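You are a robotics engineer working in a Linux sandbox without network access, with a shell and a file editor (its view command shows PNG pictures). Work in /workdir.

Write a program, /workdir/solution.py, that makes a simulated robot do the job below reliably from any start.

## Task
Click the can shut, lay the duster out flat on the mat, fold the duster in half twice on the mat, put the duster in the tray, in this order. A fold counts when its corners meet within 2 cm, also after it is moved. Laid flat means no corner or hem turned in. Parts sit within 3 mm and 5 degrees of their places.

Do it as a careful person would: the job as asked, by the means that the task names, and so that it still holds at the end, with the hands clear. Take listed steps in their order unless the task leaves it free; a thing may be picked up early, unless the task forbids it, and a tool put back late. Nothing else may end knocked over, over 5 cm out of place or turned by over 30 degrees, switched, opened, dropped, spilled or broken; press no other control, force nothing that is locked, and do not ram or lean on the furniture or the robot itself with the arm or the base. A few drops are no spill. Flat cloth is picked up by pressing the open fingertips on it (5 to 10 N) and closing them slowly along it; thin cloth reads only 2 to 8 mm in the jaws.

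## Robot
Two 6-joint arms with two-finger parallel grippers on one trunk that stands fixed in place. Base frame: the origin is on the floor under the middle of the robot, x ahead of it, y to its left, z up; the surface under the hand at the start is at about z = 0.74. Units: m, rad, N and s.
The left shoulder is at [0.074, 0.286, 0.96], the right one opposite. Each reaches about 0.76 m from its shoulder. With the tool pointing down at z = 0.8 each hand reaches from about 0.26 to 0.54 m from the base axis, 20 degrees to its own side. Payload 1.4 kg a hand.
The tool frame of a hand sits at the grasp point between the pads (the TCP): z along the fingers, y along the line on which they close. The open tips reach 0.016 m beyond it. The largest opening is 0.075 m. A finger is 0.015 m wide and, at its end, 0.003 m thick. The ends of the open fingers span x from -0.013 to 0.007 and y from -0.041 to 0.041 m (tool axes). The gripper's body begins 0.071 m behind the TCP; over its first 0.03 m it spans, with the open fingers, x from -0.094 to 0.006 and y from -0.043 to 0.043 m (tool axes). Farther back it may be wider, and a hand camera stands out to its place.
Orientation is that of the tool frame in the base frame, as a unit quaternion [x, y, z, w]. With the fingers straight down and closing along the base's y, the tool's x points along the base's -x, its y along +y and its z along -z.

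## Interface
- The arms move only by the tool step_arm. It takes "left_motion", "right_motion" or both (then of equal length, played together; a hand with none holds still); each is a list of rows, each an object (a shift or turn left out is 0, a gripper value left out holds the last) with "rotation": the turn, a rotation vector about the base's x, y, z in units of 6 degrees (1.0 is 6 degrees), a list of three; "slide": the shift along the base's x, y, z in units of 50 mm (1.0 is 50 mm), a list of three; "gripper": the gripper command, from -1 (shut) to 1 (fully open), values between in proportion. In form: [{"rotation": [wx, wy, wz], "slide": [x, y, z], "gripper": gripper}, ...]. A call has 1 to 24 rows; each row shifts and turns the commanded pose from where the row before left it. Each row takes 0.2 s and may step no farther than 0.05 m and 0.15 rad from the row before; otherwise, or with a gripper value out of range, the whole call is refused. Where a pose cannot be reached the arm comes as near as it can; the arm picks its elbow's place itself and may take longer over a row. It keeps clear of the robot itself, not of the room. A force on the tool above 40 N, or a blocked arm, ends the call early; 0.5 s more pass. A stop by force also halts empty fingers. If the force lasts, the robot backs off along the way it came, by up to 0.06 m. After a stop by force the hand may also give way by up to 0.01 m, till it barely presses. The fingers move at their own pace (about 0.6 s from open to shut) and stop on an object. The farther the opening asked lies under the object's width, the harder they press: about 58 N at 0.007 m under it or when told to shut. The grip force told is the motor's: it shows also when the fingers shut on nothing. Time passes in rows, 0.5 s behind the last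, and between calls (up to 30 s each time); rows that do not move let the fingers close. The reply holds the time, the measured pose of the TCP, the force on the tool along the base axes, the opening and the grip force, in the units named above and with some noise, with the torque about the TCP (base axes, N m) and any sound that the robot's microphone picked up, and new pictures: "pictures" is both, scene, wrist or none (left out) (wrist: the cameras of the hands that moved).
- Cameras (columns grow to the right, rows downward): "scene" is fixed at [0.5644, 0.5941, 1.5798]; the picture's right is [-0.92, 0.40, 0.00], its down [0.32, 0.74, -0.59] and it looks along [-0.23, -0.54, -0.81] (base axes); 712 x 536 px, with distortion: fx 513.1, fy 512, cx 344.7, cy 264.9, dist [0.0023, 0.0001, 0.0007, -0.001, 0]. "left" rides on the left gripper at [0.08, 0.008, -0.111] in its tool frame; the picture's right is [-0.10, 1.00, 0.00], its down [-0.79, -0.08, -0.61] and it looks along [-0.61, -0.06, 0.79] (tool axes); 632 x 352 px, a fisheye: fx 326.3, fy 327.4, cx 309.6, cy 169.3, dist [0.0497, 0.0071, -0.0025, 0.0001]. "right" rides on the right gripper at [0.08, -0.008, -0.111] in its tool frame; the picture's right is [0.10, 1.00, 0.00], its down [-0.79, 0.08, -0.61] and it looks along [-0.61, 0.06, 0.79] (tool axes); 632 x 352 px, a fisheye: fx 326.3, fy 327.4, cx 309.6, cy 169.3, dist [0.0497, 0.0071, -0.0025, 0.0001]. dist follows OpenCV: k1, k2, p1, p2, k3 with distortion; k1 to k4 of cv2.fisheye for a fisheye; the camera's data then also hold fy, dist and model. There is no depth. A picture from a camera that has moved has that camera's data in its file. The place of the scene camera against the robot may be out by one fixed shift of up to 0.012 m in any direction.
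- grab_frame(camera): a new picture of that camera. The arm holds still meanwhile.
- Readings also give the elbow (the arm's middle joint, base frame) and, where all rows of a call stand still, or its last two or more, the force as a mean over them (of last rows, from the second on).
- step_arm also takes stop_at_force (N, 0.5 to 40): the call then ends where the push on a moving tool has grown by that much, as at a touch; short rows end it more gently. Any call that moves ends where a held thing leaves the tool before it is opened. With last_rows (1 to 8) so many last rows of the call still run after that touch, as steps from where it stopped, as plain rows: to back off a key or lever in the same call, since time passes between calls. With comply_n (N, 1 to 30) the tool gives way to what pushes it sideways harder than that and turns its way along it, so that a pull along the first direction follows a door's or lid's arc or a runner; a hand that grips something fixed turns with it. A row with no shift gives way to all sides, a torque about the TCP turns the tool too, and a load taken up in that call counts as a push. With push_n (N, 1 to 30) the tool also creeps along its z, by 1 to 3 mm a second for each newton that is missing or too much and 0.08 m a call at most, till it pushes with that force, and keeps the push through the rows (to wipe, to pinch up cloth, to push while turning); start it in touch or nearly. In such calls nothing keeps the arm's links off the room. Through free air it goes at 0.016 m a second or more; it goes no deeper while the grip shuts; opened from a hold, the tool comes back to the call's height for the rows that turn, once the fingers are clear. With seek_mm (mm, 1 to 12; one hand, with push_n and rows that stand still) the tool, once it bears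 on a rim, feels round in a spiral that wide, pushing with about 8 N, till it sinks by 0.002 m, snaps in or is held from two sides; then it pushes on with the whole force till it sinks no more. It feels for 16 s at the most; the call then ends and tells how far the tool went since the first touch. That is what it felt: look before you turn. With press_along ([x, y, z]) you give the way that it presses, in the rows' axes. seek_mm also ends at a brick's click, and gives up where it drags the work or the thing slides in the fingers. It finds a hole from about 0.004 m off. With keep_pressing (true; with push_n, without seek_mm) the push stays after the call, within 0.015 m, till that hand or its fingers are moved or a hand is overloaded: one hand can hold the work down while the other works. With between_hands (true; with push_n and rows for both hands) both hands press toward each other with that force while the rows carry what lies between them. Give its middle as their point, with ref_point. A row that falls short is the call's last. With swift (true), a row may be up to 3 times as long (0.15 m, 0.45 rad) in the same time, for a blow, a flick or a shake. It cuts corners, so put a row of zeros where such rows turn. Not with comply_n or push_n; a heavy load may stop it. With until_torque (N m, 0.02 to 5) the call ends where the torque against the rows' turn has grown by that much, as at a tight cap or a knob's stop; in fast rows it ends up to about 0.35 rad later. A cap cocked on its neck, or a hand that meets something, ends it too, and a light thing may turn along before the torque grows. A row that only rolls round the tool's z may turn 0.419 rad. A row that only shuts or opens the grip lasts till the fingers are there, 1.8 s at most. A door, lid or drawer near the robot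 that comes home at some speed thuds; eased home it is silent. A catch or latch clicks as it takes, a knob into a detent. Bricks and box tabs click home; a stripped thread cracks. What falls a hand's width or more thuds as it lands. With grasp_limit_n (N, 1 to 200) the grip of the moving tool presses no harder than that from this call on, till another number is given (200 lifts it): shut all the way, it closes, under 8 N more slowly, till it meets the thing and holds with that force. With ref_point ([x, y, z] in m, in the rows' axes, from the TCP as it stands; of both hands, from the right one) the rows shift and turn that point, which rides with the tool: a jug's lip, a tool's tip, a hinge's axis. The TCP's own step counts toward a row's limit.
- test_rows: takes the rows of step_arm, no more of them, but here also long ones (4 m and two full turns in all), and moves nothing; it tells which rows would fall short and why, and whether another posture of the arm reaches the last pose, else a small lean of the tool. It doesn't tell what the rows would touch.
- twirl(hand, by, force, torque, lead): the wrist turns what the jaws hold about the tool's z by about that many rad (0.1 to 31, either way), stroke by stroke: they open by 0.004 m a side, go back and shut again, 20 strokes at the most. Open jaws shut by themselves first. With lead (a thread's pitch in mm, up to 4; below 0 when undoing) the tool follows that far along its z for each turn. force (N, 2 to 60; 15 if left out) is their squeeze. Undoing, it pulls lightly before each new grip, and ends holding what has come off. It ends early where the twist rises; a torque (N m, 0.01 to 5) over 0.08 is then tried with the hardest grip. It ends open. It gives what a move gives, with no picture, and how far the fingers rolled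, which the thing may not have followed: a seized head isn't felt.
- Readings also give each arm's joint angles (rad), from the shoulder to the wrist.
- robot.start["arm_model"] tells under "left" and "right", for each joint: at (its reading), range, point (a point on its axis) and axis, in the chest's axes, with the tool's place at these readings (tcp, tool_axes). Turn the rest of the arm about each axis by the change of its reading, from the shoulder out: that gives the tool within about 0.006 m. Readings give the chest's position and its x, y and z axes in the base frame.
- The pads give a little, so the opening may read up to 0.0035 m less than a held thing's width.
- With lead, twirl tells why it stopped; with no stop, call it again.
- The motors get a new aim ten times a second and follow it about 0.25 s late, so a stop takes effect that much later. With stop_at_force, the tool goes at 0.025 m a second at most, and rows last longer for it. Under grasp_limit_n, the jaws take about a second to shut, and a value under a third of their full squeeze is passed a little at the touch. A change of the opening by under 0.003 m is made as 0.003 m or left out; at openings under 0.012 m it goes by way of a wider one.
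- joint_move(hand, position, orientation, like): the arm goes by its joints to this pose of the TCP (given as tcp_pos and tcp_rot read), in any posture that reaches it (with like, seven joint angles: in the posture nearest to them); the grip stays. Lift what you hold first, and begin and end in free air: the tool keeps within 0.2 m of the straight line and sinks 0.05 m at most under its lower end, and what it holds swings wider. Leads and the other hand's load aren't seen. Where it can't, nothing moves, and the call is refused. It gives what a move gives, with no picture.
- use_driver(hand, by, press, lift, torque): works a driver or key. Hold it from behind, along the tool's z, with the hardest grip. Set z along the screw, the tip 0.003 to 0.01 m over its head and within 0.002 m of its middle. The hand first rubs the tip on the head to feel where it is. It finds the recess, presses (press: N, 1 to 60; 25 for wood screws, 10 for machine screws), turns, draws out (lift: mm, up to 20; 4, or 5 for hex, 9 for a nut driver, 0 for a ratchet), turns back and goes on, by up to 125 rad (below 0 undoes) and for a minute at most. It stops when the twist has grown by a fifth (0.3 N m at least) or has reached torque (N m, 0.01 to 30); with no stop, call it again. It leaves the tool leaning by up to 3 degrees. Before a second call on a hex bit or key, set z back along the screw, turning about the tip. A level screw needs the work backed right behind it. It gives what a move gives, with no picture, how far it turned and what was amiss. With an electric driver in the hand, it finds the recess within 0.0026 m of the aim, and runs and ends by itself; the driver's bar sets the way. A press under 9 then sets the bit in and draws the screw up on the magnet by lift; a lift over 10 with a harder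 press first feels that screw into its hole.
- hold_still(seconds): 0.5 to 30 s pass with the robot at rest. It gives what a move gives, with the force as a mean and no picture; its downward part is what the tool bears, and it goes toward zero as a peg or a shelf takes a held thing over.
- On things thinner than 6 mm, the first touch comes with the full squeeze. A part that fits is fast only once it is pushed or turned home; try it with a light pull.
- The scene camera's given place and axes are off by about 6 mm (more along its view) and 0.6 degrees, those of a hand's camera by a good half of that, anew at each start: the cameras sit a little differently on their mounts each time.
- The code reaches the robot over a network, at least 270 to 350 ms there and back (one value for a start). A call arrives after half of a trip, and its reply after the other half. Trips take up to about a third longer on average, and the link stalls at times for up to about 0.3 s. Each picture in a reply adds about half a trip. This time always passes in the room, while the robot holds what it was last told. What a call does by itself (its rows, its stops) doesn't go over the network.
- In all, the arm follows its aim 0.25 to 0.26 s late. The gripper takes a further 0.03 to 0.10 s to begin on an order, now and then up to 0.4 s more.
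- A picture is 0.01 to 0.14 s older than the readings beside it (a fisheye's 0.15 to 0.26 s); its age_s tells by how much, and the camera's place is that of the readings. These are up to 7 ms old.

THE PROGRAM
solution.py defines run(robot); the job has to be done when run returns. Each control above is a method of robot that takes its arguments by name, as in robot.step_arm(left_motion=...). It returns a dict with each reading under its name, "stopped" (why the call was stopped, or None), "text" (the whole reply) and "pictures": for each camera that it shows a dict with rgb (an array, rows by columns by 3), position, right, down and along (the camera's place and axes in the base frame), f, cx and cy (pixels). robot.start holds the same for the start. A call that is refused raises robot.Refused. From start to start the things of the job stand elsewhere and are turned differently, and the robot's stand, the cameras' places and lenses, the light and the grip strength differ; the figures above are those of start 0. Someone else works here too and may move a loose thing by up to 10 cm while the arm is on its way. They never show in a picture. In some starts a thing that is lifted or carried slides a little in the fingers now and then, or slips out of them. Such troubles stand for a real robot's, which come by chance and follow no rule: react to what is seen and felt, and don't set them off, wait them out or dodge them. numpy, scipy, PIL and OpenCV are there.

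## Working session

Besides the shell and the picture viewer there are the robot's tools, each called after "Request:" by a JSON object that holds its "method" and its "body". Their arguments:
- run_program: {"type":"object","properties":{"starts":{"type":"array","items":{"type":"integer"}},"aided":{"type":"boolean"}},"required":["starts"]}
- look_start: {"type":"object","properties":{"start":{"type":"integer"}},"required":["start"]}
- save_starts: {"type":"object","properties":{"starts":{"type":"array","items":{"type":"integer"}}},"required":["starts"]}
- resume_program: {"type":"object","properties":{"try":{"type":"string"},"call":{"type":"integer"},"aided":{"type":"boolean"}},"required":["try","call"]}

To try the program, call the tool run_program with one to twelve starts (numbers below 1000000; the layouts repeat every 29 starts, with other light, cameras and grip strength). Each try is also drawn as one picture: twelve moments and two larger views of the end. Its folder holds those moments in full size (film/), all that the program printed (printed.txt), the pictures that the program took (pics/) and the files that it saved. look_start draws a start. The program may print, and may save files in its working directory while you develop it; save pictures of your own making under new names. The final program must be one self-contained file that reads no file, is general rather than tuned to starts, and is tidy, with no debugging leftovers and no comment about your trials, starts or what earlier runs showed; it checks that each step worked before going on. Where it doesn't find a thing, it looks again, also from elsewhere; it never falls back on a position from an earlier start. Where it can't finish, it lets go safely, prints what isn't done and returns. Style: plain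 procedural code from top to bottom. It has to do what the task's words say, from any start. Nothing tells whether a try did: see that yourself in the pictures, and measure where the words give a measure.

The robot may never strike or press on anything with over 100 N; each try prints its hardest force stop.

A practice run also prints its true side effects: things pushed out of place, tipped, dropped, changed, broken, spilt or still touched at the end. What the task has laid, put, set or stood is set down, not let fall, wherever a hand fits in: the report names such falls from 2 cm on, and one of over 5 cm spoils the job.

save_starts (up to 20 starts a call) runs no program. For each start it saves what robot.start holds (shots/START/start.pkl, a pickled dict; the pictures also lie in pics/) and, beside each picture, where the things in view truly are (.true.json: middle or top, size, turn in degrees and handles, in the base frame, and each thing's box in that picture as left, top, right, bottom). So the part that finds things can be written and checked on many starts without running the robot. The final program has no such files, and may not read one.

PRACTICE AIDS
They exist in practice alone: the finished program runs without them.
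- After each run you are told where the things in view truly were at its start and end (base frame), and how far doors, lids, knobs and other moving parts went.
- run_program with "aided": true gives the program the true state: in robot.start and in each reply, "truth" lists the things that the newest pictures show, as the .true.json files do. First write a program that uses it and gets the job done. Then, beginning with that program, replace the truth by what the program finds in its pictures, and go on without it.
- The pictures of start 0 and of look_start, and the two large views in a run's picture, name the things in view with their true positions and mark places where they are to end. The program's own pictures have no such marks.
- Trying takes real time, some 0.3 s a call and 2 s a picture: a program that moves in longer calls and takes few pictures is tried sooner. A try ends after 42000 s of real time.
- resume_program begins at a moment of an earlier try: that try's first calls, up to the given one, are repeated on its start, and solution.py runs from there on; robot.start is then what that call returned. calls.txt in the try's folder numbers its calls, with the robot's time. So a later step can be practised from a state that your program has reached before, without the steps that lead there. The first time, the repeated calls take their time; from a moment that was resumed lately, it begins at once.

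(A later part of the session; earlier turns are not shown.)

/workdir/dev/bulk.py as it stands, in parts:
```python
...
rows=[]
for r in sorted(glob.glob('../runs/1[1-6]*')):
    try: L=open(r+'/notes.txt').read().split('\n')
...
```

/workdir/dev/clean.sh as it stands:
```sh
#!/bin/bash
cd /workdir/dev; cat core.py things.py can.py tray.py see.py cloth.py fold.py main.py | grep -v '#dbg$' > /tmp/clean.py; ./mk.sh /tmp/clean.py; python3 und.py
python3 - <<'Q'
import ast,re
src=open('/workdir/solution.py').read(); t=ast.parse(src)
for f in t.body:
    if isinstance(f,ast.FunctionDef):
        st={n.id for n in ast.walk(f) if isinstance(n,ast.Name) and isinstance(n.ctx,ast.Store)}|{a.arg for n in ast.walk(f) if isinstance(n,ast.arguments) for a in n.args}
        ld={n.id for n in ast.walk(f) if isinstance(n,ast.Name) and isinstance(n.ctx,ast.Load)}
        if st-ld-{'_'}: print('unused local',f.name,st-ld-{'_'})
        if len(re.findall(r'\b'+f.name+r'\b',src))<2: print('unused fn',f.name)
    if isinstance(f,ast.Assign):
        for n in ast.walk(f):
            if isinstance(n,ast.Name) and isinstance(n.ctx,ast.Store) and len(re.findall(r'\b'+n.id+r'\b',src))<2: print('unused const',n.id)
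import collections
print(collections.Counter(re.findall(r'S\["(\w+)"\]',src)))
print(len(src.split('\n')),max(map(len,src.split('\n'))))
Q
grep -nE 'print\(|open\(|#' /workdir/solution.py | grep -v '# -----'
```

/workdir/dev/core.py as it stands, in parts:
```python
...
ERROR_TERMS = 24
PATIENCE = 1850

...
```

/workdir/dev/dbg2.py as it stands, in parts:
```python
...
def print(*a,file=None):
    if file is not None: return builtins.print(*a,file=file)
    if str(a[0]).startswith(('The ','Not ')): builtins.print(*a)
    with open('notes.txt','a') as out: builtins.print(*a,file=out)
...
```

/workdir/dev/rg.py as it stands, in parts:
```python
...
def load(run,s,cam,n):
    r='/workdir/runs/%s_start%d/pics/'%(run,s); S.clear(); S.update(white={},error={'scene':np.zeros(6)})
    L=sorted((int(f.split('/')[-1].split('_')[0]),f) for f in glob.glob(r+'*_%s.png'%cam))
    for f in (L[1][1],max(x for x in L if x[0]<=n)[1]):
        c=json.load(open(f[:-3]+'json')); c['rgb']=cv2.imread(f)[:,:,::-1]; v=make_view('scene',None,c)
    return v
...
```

View /workdir/tmp/a.png

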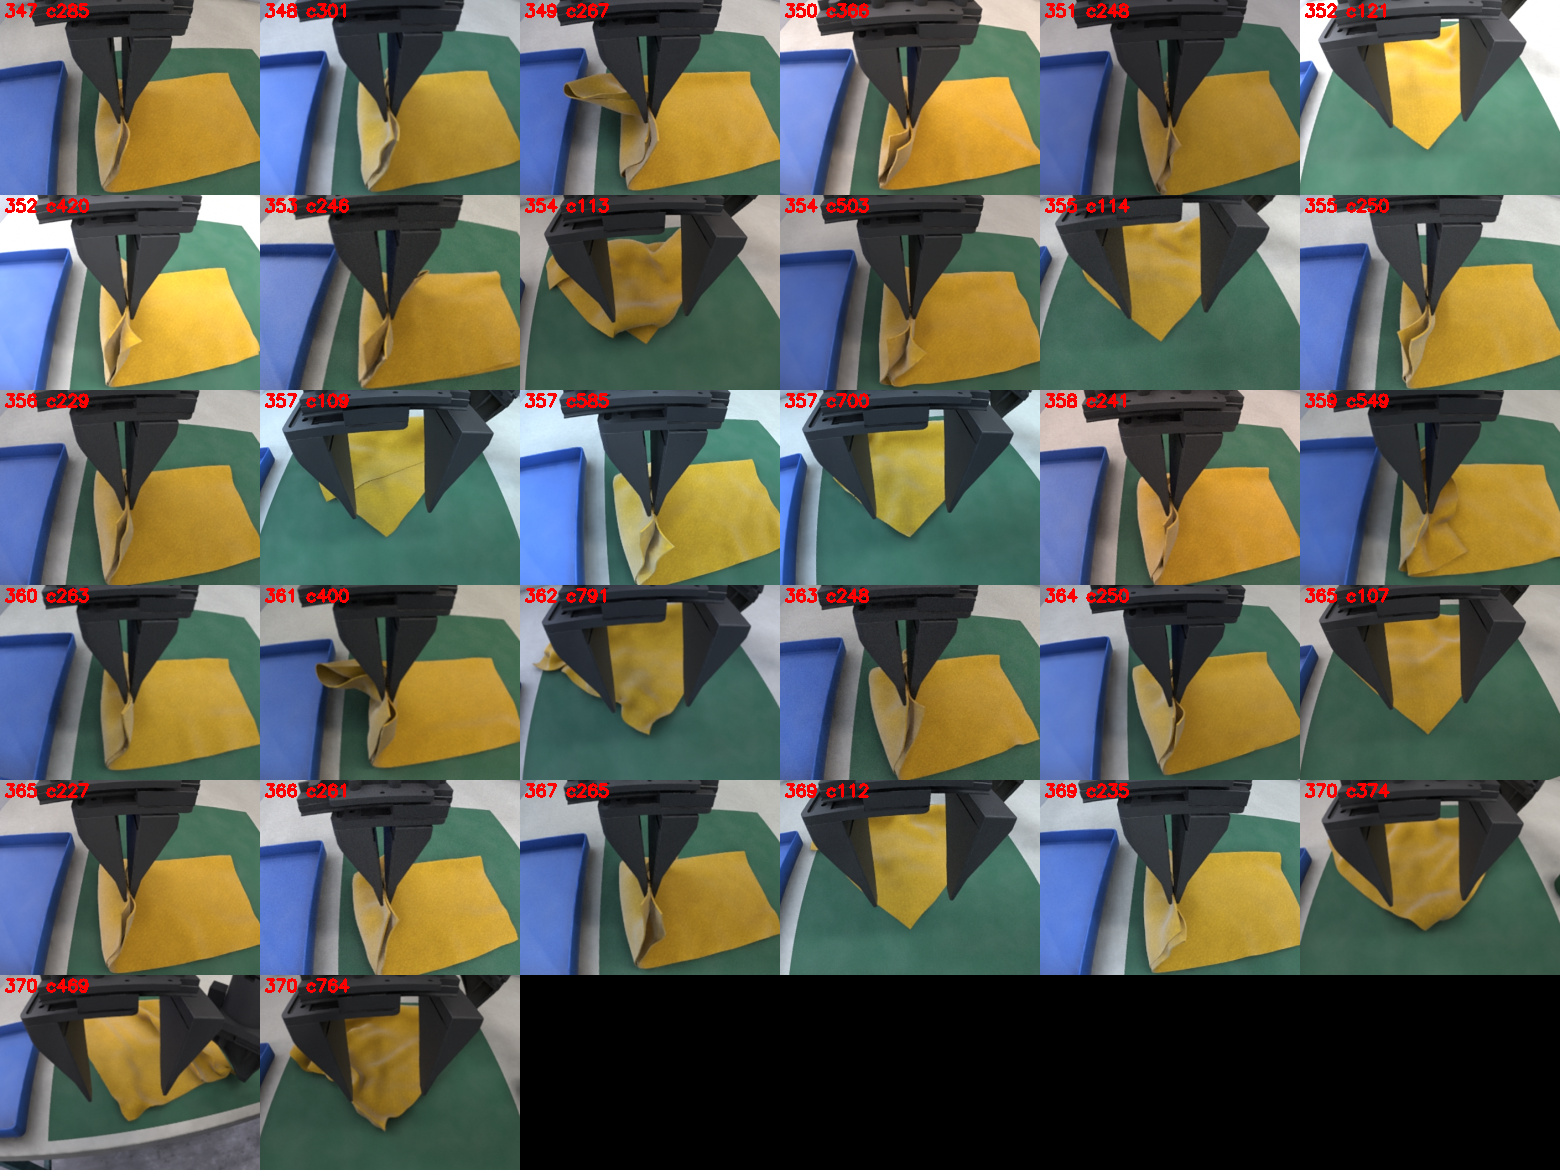

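```bash
cd /workdir/dev; grep -n -A14 "^def holding\|^def opening\|^def shut" ../solution.py; grep -n "dbg" fold.py | cut -c1-200; for r in ../runs/18[0-5]_*; do echo $r $(wc -l < $r/printed.txt); done | tr '\n' ' ' | sed 's#../runs/##g'
```

```text
269:def opening(hand):
270-    return S["reply"][hand + "_opening"]
271-
272-
273-def height(hand):
274-    return pose(hand)[0][2] - TABLE
275-
276-
277-def blocked(hand):
278-    """Whether something holds the hand up."""
279-    return aim(hand)[0][2] - pose(hand)[0][2] < -0.022 or S["reply"][hand + "_wrist_force"][2] > 16
280-
281-
282-def settle(goals, tolerance=0.002, tries=3, loose=0.008):
283-    """Correct the hands till they read at these poses."""
--
318:def shut(hands, rows=3, **options):
319-    """Close the fingers; true if each hand then holds something."""
320-    grip(hands, list(np.linspace(max(map(opening, hands)), 0, rows + 1)[1:]), **options)
321-    for _ in range(3):
322-        if S["reply"]["stopped"]:
323-            grip(hands, [0], **options)
324-    return holding(hands)
325-
326-
327:def holding(hands):
328-    return all(0.0003 < opening(hand) < 0.018 for hand in hands)
329-
330-
331-# ---------------------------------------------------------------- cameras
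332-
333-def lens(cam):
334-    return np.array([cam["f"], cam.get("fy", cam["f"])]), np.array([cam["cx"], cam["cy"]]), np.array(cam.get("dist", [0.0] * 5), float)
335-
336-
337-def rays(cam, pixels):
338-    """Unit rays through pixels, in the camera's own axes."""
339-    f, centre, dist = lens(cam)
340-    m = (np.asarray(pixels, float).reshape(-1, 2) - centre) / f
341-    if cam.get("model") == "fisheye":
14:    print(" ends", [c and (round(c["angle"]), round(c["blunt"] * 1000)) for c in found]) #dbg
29:        t = side_truth(view, hand, "side", spot, yaw) #dbg
37:            u = side_truth(views(False)[hand], hand, "drawn", pose(hand)[0][:2], yaw); print(" middle %s got %.0f surplus %.0f:%.0f" % (hand[0], (S["pinched"] - t) @ along * 1000, surplus * 1000, 2
51:    keep_view(view, hand, sys._getframe(1).f_code.co_name, *layer_gap(view, corner, inward, level), inward, level) #dbg
81:    pairs("onmat") #dbg
90:    pairs("released") #dbg
105:        print(" end", len(tips), ends[-1], ends[-1] - near) #dbg
106:    film("left", "end") #dbg
118:    print(" faces edge %.0f %.0f hem" % (edge[:40].min() * 1000, edge[-40:].min() * 1000), np.round(hem[::20] * 1000)) #dbg
146:    film(hand, "astride") #dbg
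151:        print(" faces o %.1f" % (opening(hand) * 1000)); film(hand, "shut") #dbg
153:    print(" faces MISS o %.1f" % (opening(hand) * 1000)) #dbg
179:    print(" faces behind %.2f/%.2f" % (colour(log, "yellow").mean(), seen.mean())); film(hand, "lift"); pairs("lifted") #dbg
194:        print(" faces over %.0f slack %.0f/%.0f" % (over * 1000, slack * 1000, (b[1] - a[1]) * 1000)) #dbg
199:            pairs("drawn") #dbg
212:    film(hand, "coming"); pairs("coming") #dbg
215:    film(hand, "free"); pairs("free") #dbg
224:        print(" side U%.2f" % area_of(border), sides); report(" truly t=%.0f" % S["reply"]["time"]) #dbg
245:    print("square? %.3f" % area_of(border), np.array(cv2.minAreaRect(border.astype(np.float32))[1]) if len(border) else [0]); pairs(" truly") #dbg
263:    film(hand, "r%.1f" % np.degrees(pose(hand)[1][2, 1])); trace = ["slid %.0f" % (length(middle - pose(hand)[0][:2]) * 1000)] #dbg
270:            trace.append("STOP") #dbg
272:    print(" scoop", *trace, "o %.1f" % (opening(hand) * 1000)); film(hand, "o%.1f" % (opening(hand) * 1000)) #dbg
285:    pairs("scooped") #dbg
292:    pairs("rim") #dbg
180_start300 18 180_start301 18 180_start302 18 180_start303 18 180_start304 18 180_start305 18 180_start306 18 180_start307 18 180_start308 18 180_start309 18 180_start310 18 180_start311 18 181_start312 1 181_start313 1 181_start314 1 181_start315 1 181_start316 1 181_start317 1 181_start318 1 181_start319 1 181_start320 1 181_start321 1 181_start322 1 181_start323 1 182_start324 1 182_start325 1 182_start326 1 182_start327 1 182_start328 1 182_start329 1 182_start330 1 182_start331 1 182_start332 1 182_start333 1 182_start334 1 182_start335 1 183_start335 0 183_start336 0 183_start337 0 183_start338 0 183_start339 0 183_start340 0 183_start341 0 183_start342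 0 183_start343 0 183_start344 0 183_start345 0 183_start346 0 184_start324 0 184_start325 0 184_start326 0 184_start329 0 184_start332 0 184_start333 0 184_start335 0 184_start338 0 184_start340 0 184_start341 0 184_start344 0 184_start345 0 185_start347 1 185_start348 1 185_start349 1 185_start350 1 185_start351 1 185_start352 1 185_start353 1 185_start354 1 185_start355 1 185_start356 1 185_start357 1 185_start358 1 
```

```bash
cd /workdir/runs; grep -h -o "faces \(MISS \)\?o [0-9.]*" */printed.txt | sort | uniq -c | sort -k4 | tr '\n' ';'; echo; grep -l "faces o" */printed.txt | tail -5; f=$(grep -l "faces behind" */printed.txt | tail -1); grep -A8 "faces o" $f | cut -c1-200; grep -n -A12 "^def pairs\|^def film" ../dev/*.py | cut -c1-220 | head -50; ls 186_start359/pics | tail -3; cat 186_start359/pics/549_left.json
```

```text
../dev/dbg.py:48:def pairs(tag):
../dev/dbg.py-49-    t=truth(); c=frame()(t['own_corners']); print(tag,'open %.2f top %.3f'%(t['lies_open'],t['top_z']),((c-TABLE*UP)*1000).round().astype(int).tolist(),[round(length(c[i]-c[j])*1000) for i,j in [(0,1),(1
../dev/dbg.py-50-import builtins
../dev/dbg.py-51-def print(*a,file=None):
../dev/dbg.py-52-    if file is not None: return builtins.print(*a,file=file)
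../dev/dbg.py-53-    with open('notes.txt','a') as out: builtins.print(*a,file=out)
../dev/dbg.py-54-LAST=[]; COUNT=[0]
../dev/dbg.py-55-def shot(tag):
../dev/dbg.py-56-    v=make_view('scene',S['reply'],LAST[0]); size=315; c=S['mat'][:2]+[-0.01,0.03]; g=np.linspace(0.25,-0.25,size); X,Y=np.meshgrid(c[0]+g,c[1]+g,indexing='ij')
../dev/dbg.py-57-    px=project(v,np.c_[X.ravel(),Y.ravel(),np.full(X.size,TABLE+0.003)]).reshape(size,size,2); COUNT[0]+=1
../dev/dbg.py-58-    cv2.imwrite('s%03d_%s.jpg'%(COUNT[0],tag.strip().replace(' ','_').replace('?','')),sample(v['rgb'],px)[:,:,::-1]); return COUNT[0]
../dev/dbg.py-59-def report(tag):
../dev/dbg.py-60-    t=truth(); c=frame()(t['own_corners']); print('#%d'%shot('%s %.2f'%(tag,t['lies_open'])),tag.strip(),'%.2f'%t['lies_open'],dists(c),'z',np.round((c[:,2]-TABLE)*100).astype(int)); return c
../dev/dbg.py:61:def pairs(tag):
../dev/dbg.py-62-    t=truth(); c=frame()(t['own_corners']); print('#%d'%shot(tag),tag.strip(),'%.2f'%t['lies_open'],((c-TABLE*UP)*1000).round().astype(int).tolist(),sorted(round(length(c[i]-c[j])*1000) for i,j in [(0,1)
../dev/dbg.py-63-def mark(tag):
../dev/dbg.py-64-    print('== %s t=%.0f'%(tag,S['reply']['time'])); keep()
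../dev/dbg.py:65:def film(hand,tag):
../dev/dbg.py-66-    im=(S['reply'] if hand in S['reply'].get('pictures',{}) else S['robot'].grab_frame(camera=hand))['pictures'][hand]['rgb'][::-1,::-1,::-1]; COUNT[0]+=1; cv2.imwrite('w%03d_%s.jpg'%(COUNT[0],tag),im)
../dev/dbg.py:67:def pairs(tag):
../dev/dbg.py-68-    t=truth(); c=frame()(t['own_corners']); c=c[np.argsort(c[:,1])]
../dev/dbg.py-69-    print('#%d'%shot(tag),tag.strip(),'%.2f'%t['lies_open'],((c-TABLE*UP)*1000).round().astype(int).tolist(),[d for d in sorted(round(length(c[i]-c[j])*1000) for i,j in [(0,1),(1,2),(2,3),(3,0),(0,2),(1,
../dev/dbg.py-70-def pop_queue():
../dev/dbg.py-71-    L=open('/workdir/dev/queue.txt').read().strip().split('\n'); open('/workdir/dev/queue.txt','w').write('\n'.join(L[1:]+L[:1])); return eval(L[0])
../dev/dbg.py-72-def peek(hand, tag, tip, inward):
../dev/dbg.py-73-    v = hover(hand, tip + 0.015 * direction(inward), posed(hand, above(tip, 0.06), inward)[1], 0.06, OPEN); c = pairs(tag + hand[0])
../dev/dbg.py-74-    pickle.dump(({k: x for k, x in v.items() if k != "log"}, {k: x for k, x in S.items() if k in ("error", "tip", "mat", "white", "tray")}, c, tip, inward), open("p%03d_%s.pkl" % (COUNT[0], tag), "wb"))
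../dev/dbg.py-75-DBG=[]
../dev/dbg.py-76-def keep_view(v, hand, tag, tip, gap, inward, level):
../dev/dbg.py-77-    tag='once' if level>0.02 else 'tray' if level>0.01 else 'twice' if level>0.005 else 'once'; c = pairs(tag + hand[0]); print(' gap %.0f e%d'%(gap*1000,DBG[4] if DBG else -1))
../dev/dbg.py-78-    pickle.dump(({k: x for k, x in v.items() if k != "log"}, {k: x for k, x in S.items() if k in ("error", "tip", "mat", "white", "tray")}, c, tip, inward), open("p%03d_%s.pkl" % (COUNT[0], tag), "wb"))
../dev/dbg.py-79-_fold_once=fold_once
--
../dev/dbg.py:82:def pairs(tag):
../dev/dbg.py-83-    t=truth(); c=frame()(t['own_corners']); c=c[S.get('roles',np.argsort(c[:,2]))]
../dev/dbg.py-84-    print('#%d'%shot(tag),tag.strip(),'%.2f'%t['lies_open'],((c-TABLE*UP)*1000).round().astype(int).tolist()); return c
../dev/dbg.py-85-def closeup(hand, c, tag):
../dev/dbg.py-86-    spot=c["point"]+0.02*direction(c["inward"]); yaw=heading(spot-shoulder(hand)[:2]); yaw+=np.clip(wrap(c["inward"]-yaw),-60,60)
../dev/dbg.py-87-    v=hover(hand, spot+0.02*direction(yaw), posed(hand, above(spot,0.08), yaw)[1], 0.07); t=true_corners(); k=np.argmin(np.linalg.norm(t[:,:2]-c["point"],axis=1))
../dev/dbg.py-88-    im=v["rgb"][...,::-1].copy(); u,w=project(v,t[k])[0]; cv2.circle(im,(int(u),int(w)),2,(0,0,255),-1); u,w=project(v,above(spot,0))[0]
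../dev/dbg.py-89-    COUNT[0]+=1; cv2.imwrite("s%03d_%s.jpg"%(COUNT[0],tag),cv2.resize(cv2.getRectSubPix(im,(200,200),(float(u),float(w)))[::-1,::-1],(315,315)))
../dev/dbg.py-90-    print("#%d"%COUNT[0],tag,((t[k]-TABLE*UP)*1000).round(),"diag %.0f"%(length(t[k]-t[k-2])*1000))
../dev/dbg.py-91-def side_truth(v, hand, tag, tip, inward):
../dev/dbg.py-92-    c=true_corners()[S["roles"]]; c=c[:2] if hand=="right" else c[2:]; COUNT[0]+=1
../dev/dbg.py-93-    pickle.dump(({k: x for k, x in v.items() if k != "log"}, {k: x for k, x in S.items() if k in ("error", "tip", "mat", "white", "tray")}, c, tip, inward), open("p%03d_%s.pkl" % (COUNT[0], tag), "wb"))
../dev/dbg.py-94-    cv2.imwrite('w%03d_%s.jpg'%(COUNT[0],tag),v['rgb'][::-1,::-1,::-1]); return c.mean(0)[:2]
--
../dev/dbg2.py:29:def film(hand,tag): pass
../dev/dbg2.py-30-def side_truth(*a): return np.zeros(2)
../dev/dbg2.py-31-def keep_view(v, hand, tag, tip, gap, inward, level):
607_scene.png
622_scene.json
622_scene.png
{"position": [0.2905, 0.2417, 0.9368], "right": [-0.0166, 0.998, -0.0609], "down": [0.789, 0.0505, 0.6123], "along": [0.6142, -0.0379, -0.7883], "f": 326.3, "cx": 309.6, "cy": 169.3, "fy": 327.4, "dist": [0.0497, 0.0071, -0.0025, 0.0001], "model": "fisheye", "age_s": 0.235}
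```

```bash
cd /workdir/dev; python3 ov.py 186 12 130 362:0.46:0.105:60:999 368:0.46:0.205:60:999 370:0.46:0.105:60:999
```

```text
93
```

View /workdir/tmp/a.png

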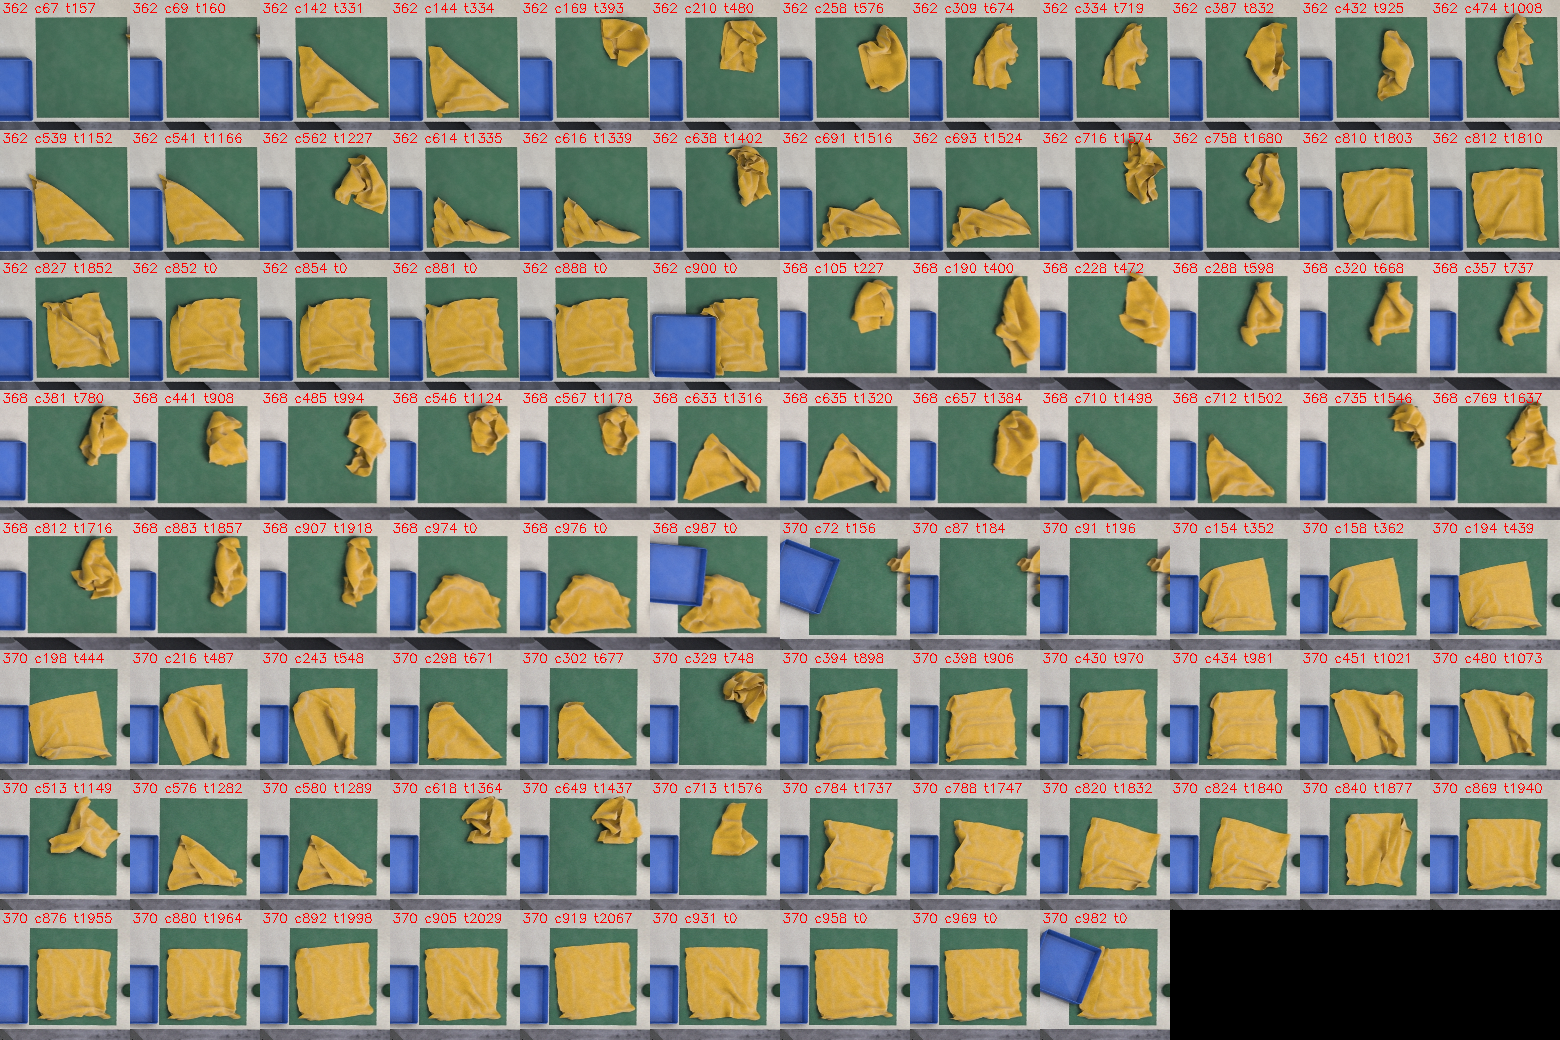

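```bash
cd /workdir/runs; grep -h -o "faces \(MISS \)\?o [0-9.]*" */notes.txt | sort | uniq -c | tr '\n' ';'; echo; grep -l "faces o" */notes.txt | wc -l; for f in $(grep -l "faces o" */notes.txt); do grep -A4 "faces o" $f | grep -E "faces o|lifted|behind" | tr '\n' ' ' | cut -c1-200 | sed "s#^#${f%%/*} #"; done | tail -70
```

```text
     45 faces MISS o 0.0;      1 faces MISS o 0.3;      2 faces MISS o 1.8;      2 faces o 1.6;      1 faces o 1.7;      2 faces o 1.9;      3 faces o 2.0;      5 faces o 2.1;     11 faces o 2.2;      7 faces o 2.3;     15 faces o 2.4;     10 faces o 2.5;     12 faces o 2.6;      4 faces o 2.7;      1 faces o 2.8;      1 faces o 3.0;      1 faces o 3.1;      1 faces o 3.6;      1 faces o 8.8;
105
168_start215  faces over 19/-0  faces over 3/2  faces over 6/4  faces over 4/4  faces over 4/4 
168_start216  faces over 20/1  faces over 1/3  faces o 2.1  faces behind 0.00/1.00 #21 lifted 0.38 [[321, 0, 4], [318, -1, 5], [306, 162, 78], [309, 178, 81]] 
168_start217  faces over 14/4  faces over 4/5  faces over 4/6  faces over 3/6  faces over 3/6  faces over 13/5  faces over 9/-1  faces over 8/-3  faces over 7/-6  faces over 7/-6 
168_start218  faces over 15/4  faces over 3/6  faces over 4/6  faces over 3/6  faces over 4/6  faces over 20/5  faces over 2/6  faces o 2.3  faces behind 0.00/1.00 #52 lifted 0.38 [[327, 42, 1], [321, 41, 8], [311
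168_start219  faces over 17/6  faces over 3/7  faces o 2.2  faces behind 0.00/1.00 #23 lifted 0.39 [[328, -5, 3], [324, -4, 4], [317, 157, 71], [315, 177, 83]] 
168_start220  faces over 14/9  faces over 4/11  faces over 5/12  faces over 5/11  faces over 5/11 
168_start221  faces over 15/7  faces over 1/11  faces o 2.3  faces behind 0.00/1.00 #26 lifted 0.39 [[385, 79, 1], [338, 43, 5], [319, 212, 77], [324, 215, 83]] 
168_start222  faces over 18/1  faces over 3/3  faces over 4/3  faces over 4/3  faces over 5/3 
168_start223  faces over 18/4  faces over 0/3  faces o 2.4  faces behind 0.00/1.00 #42 lifted 0.37 [[335, 135, 1], [330, 137, 5], [327, 301, 80], [346, 317, 68]] 
169_start224  faces over 17/7  faces over 1/9  faces o 2.5  faces behind 0.00/1.00 #20 lifted 0.39 [[337, 93, 1], [325, 95, 6], [306, 262, 79], [314, 274, 81]] 
169_start225  faces over 18/7  faces over -2/9  faces o 2.5  faces behind 0.00/1.00 #28 lifted 0.40 [[329, 40, 4], [324, 45, 2], [306, 229, 85], [310, 231, 85]] 
169_start226  faces over 11/-0  faces over 4/13  faces over 1/19  faces o 1.6  faces behind 0.00/1.00 #24 lifted 0.37 [[315, 32, 2], [316, 36, 5], [316, 165, 9], [314, 219, 76]] 
169_start227  faces over 16/-5  faces over 2/-2  faces o 2.4  faces behind 0.00/1.00 #23 lifted 0.38 [[314, 141, 1], [310, 146, 8], [304, 323, 80], [314, 328, 79]] 
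169_start229  faces over 10/11  faces over 1/11  faces o 2.6  faces behind 0.00/1.00 #24 lifted 0.39 [[348, 134, 3], [338, 134, 5], [327, 303, 83], [329, 314, 77]] 
169_start230  faces over 19/-1  faces over -1/3  faces o 2.2  faces behind 0.00/1.00 #25 lifted 0.37 [[327, -13, 1], [319, -14, 3], [319, 150, 70], [323, 162, 78]] 
169_start231  faces over 17/-6  faces over -1/-4  faces o 2.6  faces behind 0.00/1.00 #21 lifted 0.36 [[311, -52, 5], [309, -52, 7], [323, 110, 87], [321, 129, 93]] 
169_start232  faces over 14/5  faces over 0/8  faces o 2.3  faces behind 0.00/1.00 #21 lifted 0.39 [[326, -14, 1], [315, -9, 5], [311, 150, 74], [310, 171, 82]] 
169_start233  faces over 13/2  faces over 1/5  faces o 2.4  faces behind 0.00/1.00 #23 lifted 0.38 [[329, -13, 6], [323, -5, 8], [318, 157, 90], [321, 166, 87]] 
169_start234  faces over 17/-0  faces over -0/2  faces o 2.4  faces behind 0.00/1.00 #22 lifted 0.40 [[330, -7, 1], [320, -7, 11], [312, 169, 91], [331, 190, 76]] 
169_start235  faces over 17/-2  faces over -2/-2  faces o 2.2  faces behind 0.00/1.00 #28 lifted 0.38 [[322, -58, 4], [317, -56, 5], [317, 137, 81], [318, 139, 84]] 
180_start300  faces over 12/3 
180_start301  faces over 17/9 
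180_start302  faces over 17/10 
180_start303  faces over 18/3 
180_start304  faces over 14/1 
180_start305  faces over 14/5 
180_start306  faces over 16/26 
180_start307  faces over 21/-9 
180_start308  faces over 19/5 
180_start309  faces over 16/3 
180_start310  faces over 14/6 
180_start311  faces over 15/7 
181_start312  faces over 16/3  faces over 1/6  faces o 2.4  faces behind 0.00/1.00 
181_start313  faces over 13/6  faces over 1/2  faces o 2.5  faces behind 0.00/1.00 
181_start314  faces over 15/2  faces over -0/4  faces o 2.4  faces behind 0.00/1.00 
181_start315  faces over 16/4  faces over 0/6  faces over 5/6  faces over -2/8  faces over 6/8  faces over -2/11  faces over 6/11  faces over 13/0  faces over -2/4  faces o 2.2  faces behind 0.00/1.00 
181_start316  faces over 9/2  faces over 5/11  faces over 11/0  faces over 11/0  faces over 11/0  faces over 11/0  faces over 11/0  faces over 17/6  faces over 1/7  faces over 5/7  faces over -4/8  faces over 5/8 
181_start317  faces over 15/1  faces over -0/2  faces o 2.2  faces behind 0.00/1.00 
181_start318  faces over 18/2  faces over -1/2  faces o 2.4  faces behind 0.00/1.00 
181_start319  faces over 18/7  faces over -0/8  faces o 2.3  faces behind 0.00/1.00  faces over 17/10  faces over -0/12  faces o 2.5  faces behind 0.00/1.00  faces over 14/8  faces over 0/9  faces o 2.1  faces beh
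181_start320  faces over 12/4  faces over -2/6  faces o 2.6  faces behind 0.00/1.00 
181_start321  faces over 18/5  faces over -1/8  faces o 2.4  faces behind 0.00/1.00 
181_start322  faces over 11/-2  faces over 6/10  faces over 3/14  faces o 2.4  faces behind 0.00/1.00  faces over 11/25  faces over 10/-1  faces over 7/-8  faces over 7/-1  faces over 3/-11  faces over 8/-2  faces
181_start323  faces over 13/3  faces over -1/5  faces over 5/5  faces over -4/4  faces over 6/4  faces over -5/2  faces over 6/2  faces over 19/4  faces over -1/5  faces over 6/4  faces over -4/6  faces over 6/6  
182_start324  faces over 50 slack 12/5  faces over 37 slack -1/3  faces over 37 slack -2/6  faces over 33 slack -6/4  faces over 25 slack -12/6  faces o 2.1  faces behind 0.00/1.00 
182_start325  faces over 39 slack 12/4  faces over 33 slack 3/8  faces over 32 slack 2/9  faces over 32 slack -1/9  faces over 32 slack -2/9  faces over 29 slack -3/10  faces over 28 slack -4/10  faces o 2.5  face
182_start326  faces over 48 slack 18/4  faces over 34 slack 1/6  faces over 34 slack -0/8  faces over 34 slack -1/7  faces over 34 slack -1/7  faces over 31 slack -2/7  faces over 28 slack -3/6  faces o 2.6  faces
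182_start327  faces over 43 slack 12/2  faces over 35 slack 1/6  faces over 35 slack 2/3  faces over 33 slack 0/7  faces over 32 slack 1/4  faces over 31 slack -2/7  faces over 29 slack -1/4  faces o 2.6  faces be
182_start329  faces over 42 slack 13/3  faces over 33 slack 0/5  faces over 28 slack -3/6  faces o 2.6  faces behind 0.00/1.00 
182_start331  faces over 47 slack 19/-5  faces over 33 slack -3/-4  faces over 33 slack -4/-2  faces over 24 slack -7/-0  faces o 2.4  faces behind 0.00/1.00 
182_start332  faces over 43 slack 16/3  faces over 29 slack -3/2  faces over 24 slack -5/4  faces o 2.6  faces behind 0.00/1.00 
182_start333  faces over 49 slack 14/4  faces over 33 slack -1/4  faces over 33 slack -4/5  faces over 33 slack -5/6  faces over 32 slack -8/7  faces over 29 slack -9/7  faces over 28 slack -10/7  faces o 2.2  fac
182_start334  faces over 48 slack 13/4  faces over 34 slack -2/5  faces over 34 slack -3/6  faces over 33 slack -7/6  faces over 32 slack -7/6  faces over 25 slack -10/6  faces o 2.7  faces behind 0.00/1.00 
183_start335  faces over 47 slack 18/7  faces over 33 slack -3/8  faces over 30 slack -4/10  faces over 26 slack -7/12  faces o 2.7  faces behind 0.00/1.00 #24 lifted 0.37 [[337, -11, 1], [333, -6, 6], [335, 159, 
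183_start337  faces over 46 slack 16/-4  faces over 31 slack -4/1  faces over 31 slack -3/-4  faces over 32 slack -9/5  faces over 21 slack -9/-0  faces over 33 slack -10/6  faces over 32 slack -17/7  faces over 2
183_start338  faces over 44 slack 17/11  faces over 33 slack -1/13  faces over 25 slack -5/14  faces o 2.7  faces behind 0.00/1.00 #24 lifted 0.36 [[335, -61, 1], [330, -56, 3], [325, 106, 89], [324, 129, 96]] 
183_start340  faces over 50 slack 13/9  faces over 38 slack 0/11  faces over 36 slack -2/12  faces over 31 slack -9/11  faces over 29 slack -11/12  faces o 2.4  faces behind 0.00/1.00 #28 lifted 0.36 [[343, 96, 1]
183_start341  faces over 42 slack 16/5  faces over 33 slack -2/7  faces over 28 slack -4/9  faces o 2.4  faces behind 0.00/1.00 #22 lifted 0.36 [[339, 40, 2], [336, 41, 3], [330, 222, 102], [334, 225, 101]] 
183_start343  faces over 49 slack 15/-11  faces over 33 slack -2/-11  faces over 34 slack -9/-9  faces over 33 slack -11/-8  faces over 34 slack -13/-8  faces over 17 slack -18/-6  faces o 2.3  faces behind 0.00/1
183_start344  faces over 47 slack 17/2  faces over 33 slack -3/4  faces over 30 slack -5/5  faces over -4 slack -11/6 
183_start345  faces over 41 slack 13/8  faces over 34 slack 1/8  faces over 29 slack -4/8  faces o 2.5  faces behind 0.00/1.00 #23 lifted 0.36 [[344, 141, 2], [340, 140, 4], [329, 303, 93], [334, 319, 94]] 
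183_start346  faces over 50 slack 19/3  faces over 33 slack -2/4  faces over 28 slack -5/5  faces o 2.6  faces behind 0.00/1.00 #31 lifted 0.35 [[332, -12, 1], [331, -2, 12], [342, 162, 103], [337, 170, 99]] 
184_start325  faces over 45 slack 16/-3  faces over 30 slack 0/-0  faces o 2.4  faces behind 0.00/1.00 #23 lifted 0.34 [[321, 107, 1], [315, 107, 11], [329, 276, 99], [334, 275, 91]] 
184_start329  faces over 43 slack 13/3  faces over -3 slack -24/4  faces over -3 slack 13/-8  faces over -3 slack 21/-11 
184_start332  faces over 45 slack 16/1  faces over -3 slack -27/0  faces over -2 slack 12/-9  faces over -3 slack 19/-14 
184_start333  faces over 49 slack 12/8  faces over 38 slack -0/9  faces over 35 slack -3/11  faces over 34 slack -6/12  faces over 30 slack -10/13  faces o 2.0  faces behind 0.00/1.00 #27 lifted 0.36 [[328, 52, 2]
184_start335  faces over 43 slack 16/10  faces over 30 slack -4/9  faces o 2.6  faces behind 0.00/1.00 #20 lifted 0.36 [[332, -6, 1], [333, -4, 6], [331, 168, 100], [336, 179, 101]] 
184_start338  faces over 47 slack 16/2  faces over 34 slack -1/5  faces over 24 slack -6/5  faces o 2.7  faces behind 0.00/1.00 #23 lifted 0.36 [[330, -61, 4], [319, -57, 3], [319, 118, 102], [322, 127, 102]] 
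184_start341  faces over 34 slack 8/11  faces over -2 slack -25/12  faces over -4 slack 14/6  faces over -3 slack 21/1 
184_start344  faces over 47 slack 18/-2  faces over -2 slack -26/-1  faces over -3 slack 16/-4  faces over -3 slack 24/-7 
```

```bash
cd /workdir; python3 - <<'E'
import glob,pickle,numpy as np
o=[]
for f in glob.glob('shots/*/start.pkl'):
    d=pickle.load(open(f,'rb')); o+=[d['left_opening'],d['right_opening']]
print(len(o),np.mean(o),np.std(o))
E
cd runs; grep -A3 -E "faces (MISS )?o (1\.[0-9]|2\.[01])" */notes.txt | grep -E "faces (MISS )?o |lifted" | cut -c1-170; cat ../dev/mk.sh; ls ../dev | tr '\n' ' '; grep -n -A22 "^def pinch" ../solution.py; grep -n -A12 "^def grip" ../solution.py; grep -n -A14 "^def take_patch" ../solution.py; grep -n -A25 "^def survey" ../solution.py
```

```text
160 0.07500874999999999 7.448783457720004e-05
159_start168/notes.txt: faces o 1.6
159_start173/notes.txt: faces o 1.9
161_start186/notes.txt: faces o 2.0
162_start188/notes.txt: faces o 2.0
162_start189/notes.txt: faces o 1.9
162_start193/notes.txt: faces o 1.7
162_start194/notes.txt: faces o 2.1
168_start216/notes.txt: faces o 2.1
168_start216/notes.txt-#21 lifted 0.38 [[321, 0, 4], [318, -1, 5], [306, 162, 78], [309, 178, 81]]
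169_start226/notes.txt: faces o 1.6
169_start226/notes.txt-#24 lifted 0.37 [[315, 32, 2], [316, 36, 5], [316, 165, 9], [314, 219, 76]]
181_start319/notes.txt: faces o 2.1
181_start322/notes.txt: faces o 2.1
181_start323/notes.txt: faces MISS o 1.8
181_start323/notes.txt: faces MISS o 1.8
182_start324/notes.txt: faces o 2.1
184_start333/notes.txt: faces o 2.0
184_start333/notes.txt-#27 lifted 0.36 [[328, 52, 2], [329, 53, 5], [314, 237, 87], [324, 248, 89]]
#!/bin/bash
cd /workdir/dev; cat "$@" > ../solution.py; python3 - <<'P'
import ast,builtins,collections
src=open('/workdir/solution.py').read(); t=ast.parse(src)
c=collections.Counter(n.name for n in t.body if isinstance(n,ast.FunctionDef))
print('dups',[k for k,v in c.items() if v>1])
g={}; exec(src,g)
import symtable
def walk(s):
    for y in s.get_symbols():
        if y.is_global() and y.is_referenced() and y.get_name() not in g and not hasattr(builtins,y.get_name()): print('undefined',y.get_name(),'in',s.get_name())
        if s.get_type()=='function' and y.is_local() and y.get_name() in c: print('shadow',y.get_name(),'in',s.get_name())
    for k in s.get_children(): walk(k)
walk(symtable.symtable(src,'s','exec'))
P
a193.py a194.py b2.py base.py both.py bulk.pkl bulk.py callat.sh can.py clean.sh clean_185.py clean_186.py cloth.py cloth_old.py cm.py core.py crop.py dbg.py dbg2.py e1.py e10.py e11.py e12.py e13.py e14.py e15.py e16.py e17.py e18.py e19.py e190.py e191.py e192.py e193.py e2.py e20.py e21.py e22.py e23.py e24.py e25.py e26.py e27.py e28.py e29.py e3.py e30.py e31.py e32.py e33.py e34.py e35.py e36.py e37.py e38.py e39.py e4.py e40.py e41.py e42.py e43.py e44.py e45.py e46.py e47.py e48.py e49.py e5.py e50.py e51.py e52.py e53.py e54.py e55.py e56.py e57.py e58.py e59.py e6.py e60.py e61.py e62.py e63.py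 e64.py e65.py e66.py e67.py e68.py e69.py e7.py e70.py e71.py e72.py e73.py e74.py e8.py e9.py ed.py ed1.py ed2.py ed3.py ed4.py f1.py f2.py first.py fl.py flapt.py flats.py fold.py fold_mid.py fold_old.py fold_two.py gs.py hangs.py held.py high.py hyst.py hyst2.py laid.py last.py lifts.py lo.py m.sh m2.sh main.py misses.py mk.sh msk.py n.sh off.py old ov.py pick.py pk.py pp.py queue.txt rel.py rg.py rg2.py rg3.py rimm.py rimv.py rimw.py rl.py see.py sh.py sheet.py shr.py sk.py some.py sp.py st.py t.py t1.py t10.py t11.py t12.py t13.py t14.py t15.py t191.py t193.py t2.py t3.py t4.py t5.py t6.py t7.py t8.py t9.py tg.py things.py tipv.py tl.py tops.py tray.py tv.py tw.py typ.py ud.py un.py und.py uv.py v.py v074 v080 v083 v090 v100 v107 v116 v128 v138 v144 v151 v152 v159 v161 v162 v168 v181 v183 vis0.py w2.py wf.py wg.py wv.py ww.py x.py x0.py zv.py 1187:def pinch(hand, xy, R, width=0.04, level=0.008):
1188-    """Press the open fingertips down, close them slowly and lift a little."""
1189-    if not lower(hand, above(xy, level), R, widths={hand: width}):
1190-        return False
1191-    press([hand], width, 5, **PRESS)
1192-    shut([hand], 6, **PRESS)
1193-    move({hand: (above(aim(hand)[0], 0.02), R)}, 0.012, rest=1)
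1194-    return holding([hand]) and opening(hand) > 0.0012
1195-
1196-
1197-def take_corner(hand, corner, bite):
1198-    """Pinch a corner this far in from its tip, after a close look at it; a miss is followed by another kind of bite."""
1199-    for deeper, width, tilt in ((0, 0.058, 0), (0.003, 0.045, 0), (0.004, 0.06, 2), (0.006, 0.06, -2)):
1200-        cost, R = facing(hand, corner["point"], corner["inward"], width=width)
1201-        if cost > AWKWARD:
1202-            continue
1203-        parts = duster_borders(hover(hand, corner["point"], R, 0.07, width), corner["point"], 0.1)
1204-        corner = outermost(parts, corner["inward"] + 180, corner["point"], 0.04)
1205-        if corner is None:
1206-            return False
1207-        if pinch(hand, corner["point"] + (bite + deeper) * direction(corner["inward"]), tilted(R, R[:, 1], tilt), width):
1208-            return True
1209-    return False
260:def grip(hands, widths, **options):
261-    return play({hand: [None] * len(widths) for hand in hands}, {hand: widths for hand in hands}, **options)
262-
263-
264-def press(hands, width, rows, **options):
265-    """Press the fingertips down. The first row takes up the joints' slack, or the tips would slide outward."""
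266-    return play({hand: [(aim(hand)[0] - 0.005 * UP, aim(hand)[1])] + [None] * rows for hand in hands}, {hand: width for hand in hands}, **options)
267-
268-
269-def opening(hand):
270-    return S["reply"][hand + "_opening"]
271-
272-
1240:def take_patch(hand, xy, level):
1241-    """Pinch up whatever lies on top at a point."""
1242-    cost, R = facing(hand, xy, heading(xy - shoulder(hand)[:2]))
1243-    travel({hand: (above(xy, 0.08), R)}, 0.1, {hand: 0.04})
1244-    return cost < AWKWARD and pinch(hand, xy, R, level=level)
1245-
1246-
1247-def side_by_side(middle, face, span, level, toe=35):
1248-    """Poses for both hands, turned toward each other as far as their wrists allow; close together they lean apart."""
1249-    poses, lean = {}, np.clip(600 * (0.273 * np.sin(np.radians(toe)) - span), 0, 20)
1250-    for hand, side in SIDE.items():
1251-        p = above(middle + side * span / 2 * direction(face + 90), level)
1252-        outward = heading(p - shoulder(hand))
1253-        poses[hand] = reaching(hand, p, tool(np.clip(face - side * toe, outward - 100, outward + 100), lean))
1254-    return poses
627:def survey():
628-    """Find the mat, then view it with both hands to learn where the arms truly are."""
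629-    park()
630-    if not find_mat(look()):
631-        return False
632-    x, y = S["mat"][:2]
633-    shots = {hand: [] for hand in HANDS}
634-    plan = [((-0.20, 0.20, 0.22), 35, 0), ((-0.02, 0.20, 0.13), 75, 10), ((-0.17, 0.13, 0.11), 5, 15), ((-0.10, 0.17, 0.20), 45, 25)]
635-    for (dx, dy, level), yaw, pitch in plan:
636-        move({hand: posed(hand, above((max(x + dx, 0.23), y + dy * SIDE[hand]), level), -yaw * SIDE[hand], pitch) for hand in HANDS},
637-             0.048, rest=2, pictures="wrist")
638-        for hand, view in views(False).items():
639-            shots[hand].append(view)
640-            remember_edges(view)
641-    calibrate((40, 20, 10, 5, 3, 1.5, 1.5))
642-    for hand in HANDS:
643-        S["tip"][hand] = find_fingertips(shots[hand])
644-    return True
645-
646-
647-# ---------------------------------------------------------------- finding things
648-
649-CAN = {"colour": "wax", "radius": 0.0255, "height": 0.038}
650-LID = {"colour": "greenish", "radius": 0.0285, "height": 0.012}
651-TRAY_SIDE, TRAY_INSIDE, TRAY_HEIGHT = 0.225, 0.214, 0.03
652-
```

```bash
cd /workdir/dev; sed -i 's/^PATIENCE = 1850$/PATIENCE = 10000/' core.py; ./clean.sh; cd ..; echo ---; diff solution.py dev/clean_186.py; diff runs/186_start370/solution.py dev/clean_186.py && echo "tested file = clean_186"; python3 -c "import solution; print(callable(solution.run), solution.PATIENCE)"; sed -n 1,40p solution.py; grep -nE "truth|pickle|imwrite|import " solution.py; grep -c "" solution.py; cat runs/186_start3*/printed.txt
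```

```text
dups []
undefined run {'refusal'}
unused fn run
Counter({'mat': 29, 'reply': 14, 'can': 11, 'done': 9, 'error': 8, 'tray': 8, 'aim': 6, 'lead': 4, 'pressed': 4, 'heard': 4, 'lid_from': 4, 'tip': 3, 'sent': 3, 'robot': 3, 'white': 3, 'edges': 3, 'tray_turn': 3, 'upside_down': 3, 'lid_level': 3, 'lid_top': 3, 'mat_seen': 2, 'tray_home': 2, 'doubled': 1})
1940 149
1924:        print("The tray is not back where it stood.")
1932:        print("The robot refused a move:", refusal)
1939:    print("Not done: " + ", ".join(missing) + "." if missing else "The job is done.")
---
22c22
< PATIENCE = 10000
---
> PATIENCE = 1850
tested file = clean_186
True 10000
"""Click the can shut, lay the duster flat on the mat, fold it in half twice and put it in the tray.

Lengths are in metres and angles in degrees. A pose is that of a hand's fingertips: a place and a rotation matrix.
The tray is slid aside meanwhile, where its rim holds up the duster's end for the second fold, and is put back at the end.
S holds what has been seen and sent so far.
"""

import cv2
import numpy as np
from scipy.optimize import least_squares
from scipy.spatial.transform import Rotation

HANDS = ("left", "right")
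SIDE = {"left": 1.0, "right": -1.0}
OTHER = {"left": "right", "right": "left"}
UP = np.array([0.0, 0.0, 1.0])
TABLE = 0.74
OPEN = 0.075
DOWN_TOOL = np.diag([-1.0, 1.0, -1.0])
TIP = np.array([0.003, 0.0, 0.016])
ERROR_TERMS = 24
PATIENCE = 10000

S = {}


# ---------------------------------------------------------------- geometry

def unit(v):
    v = np.asarray(v, float)
    return v / (np.linalg.norm(v) + 1e-12)


def length(v):
    return float(np.linalg.norm(v))


def rot(v):
    return cv2.Rodrigues(np.asarray(v, float))[0]

8:import cv2
9:import numpy as np
10:from scipy.optimize import least_squares
11:from scipy.spatial.transform import Rotation
1939
The job is done.
The job is done.
The job is done.
Not done: lay the duster out flat, fold the duster in half twice, put the duster in the tray.
The job is done.
The job is done.
The job is done.
The job is done.
The job is done.
Not done: lay the duster out flat, fold the duster in half twice, put the duster in the tray.
The job is done.
Not done: lay the duster out flat, fold the duster in half twice, put the duster in the tray.
```

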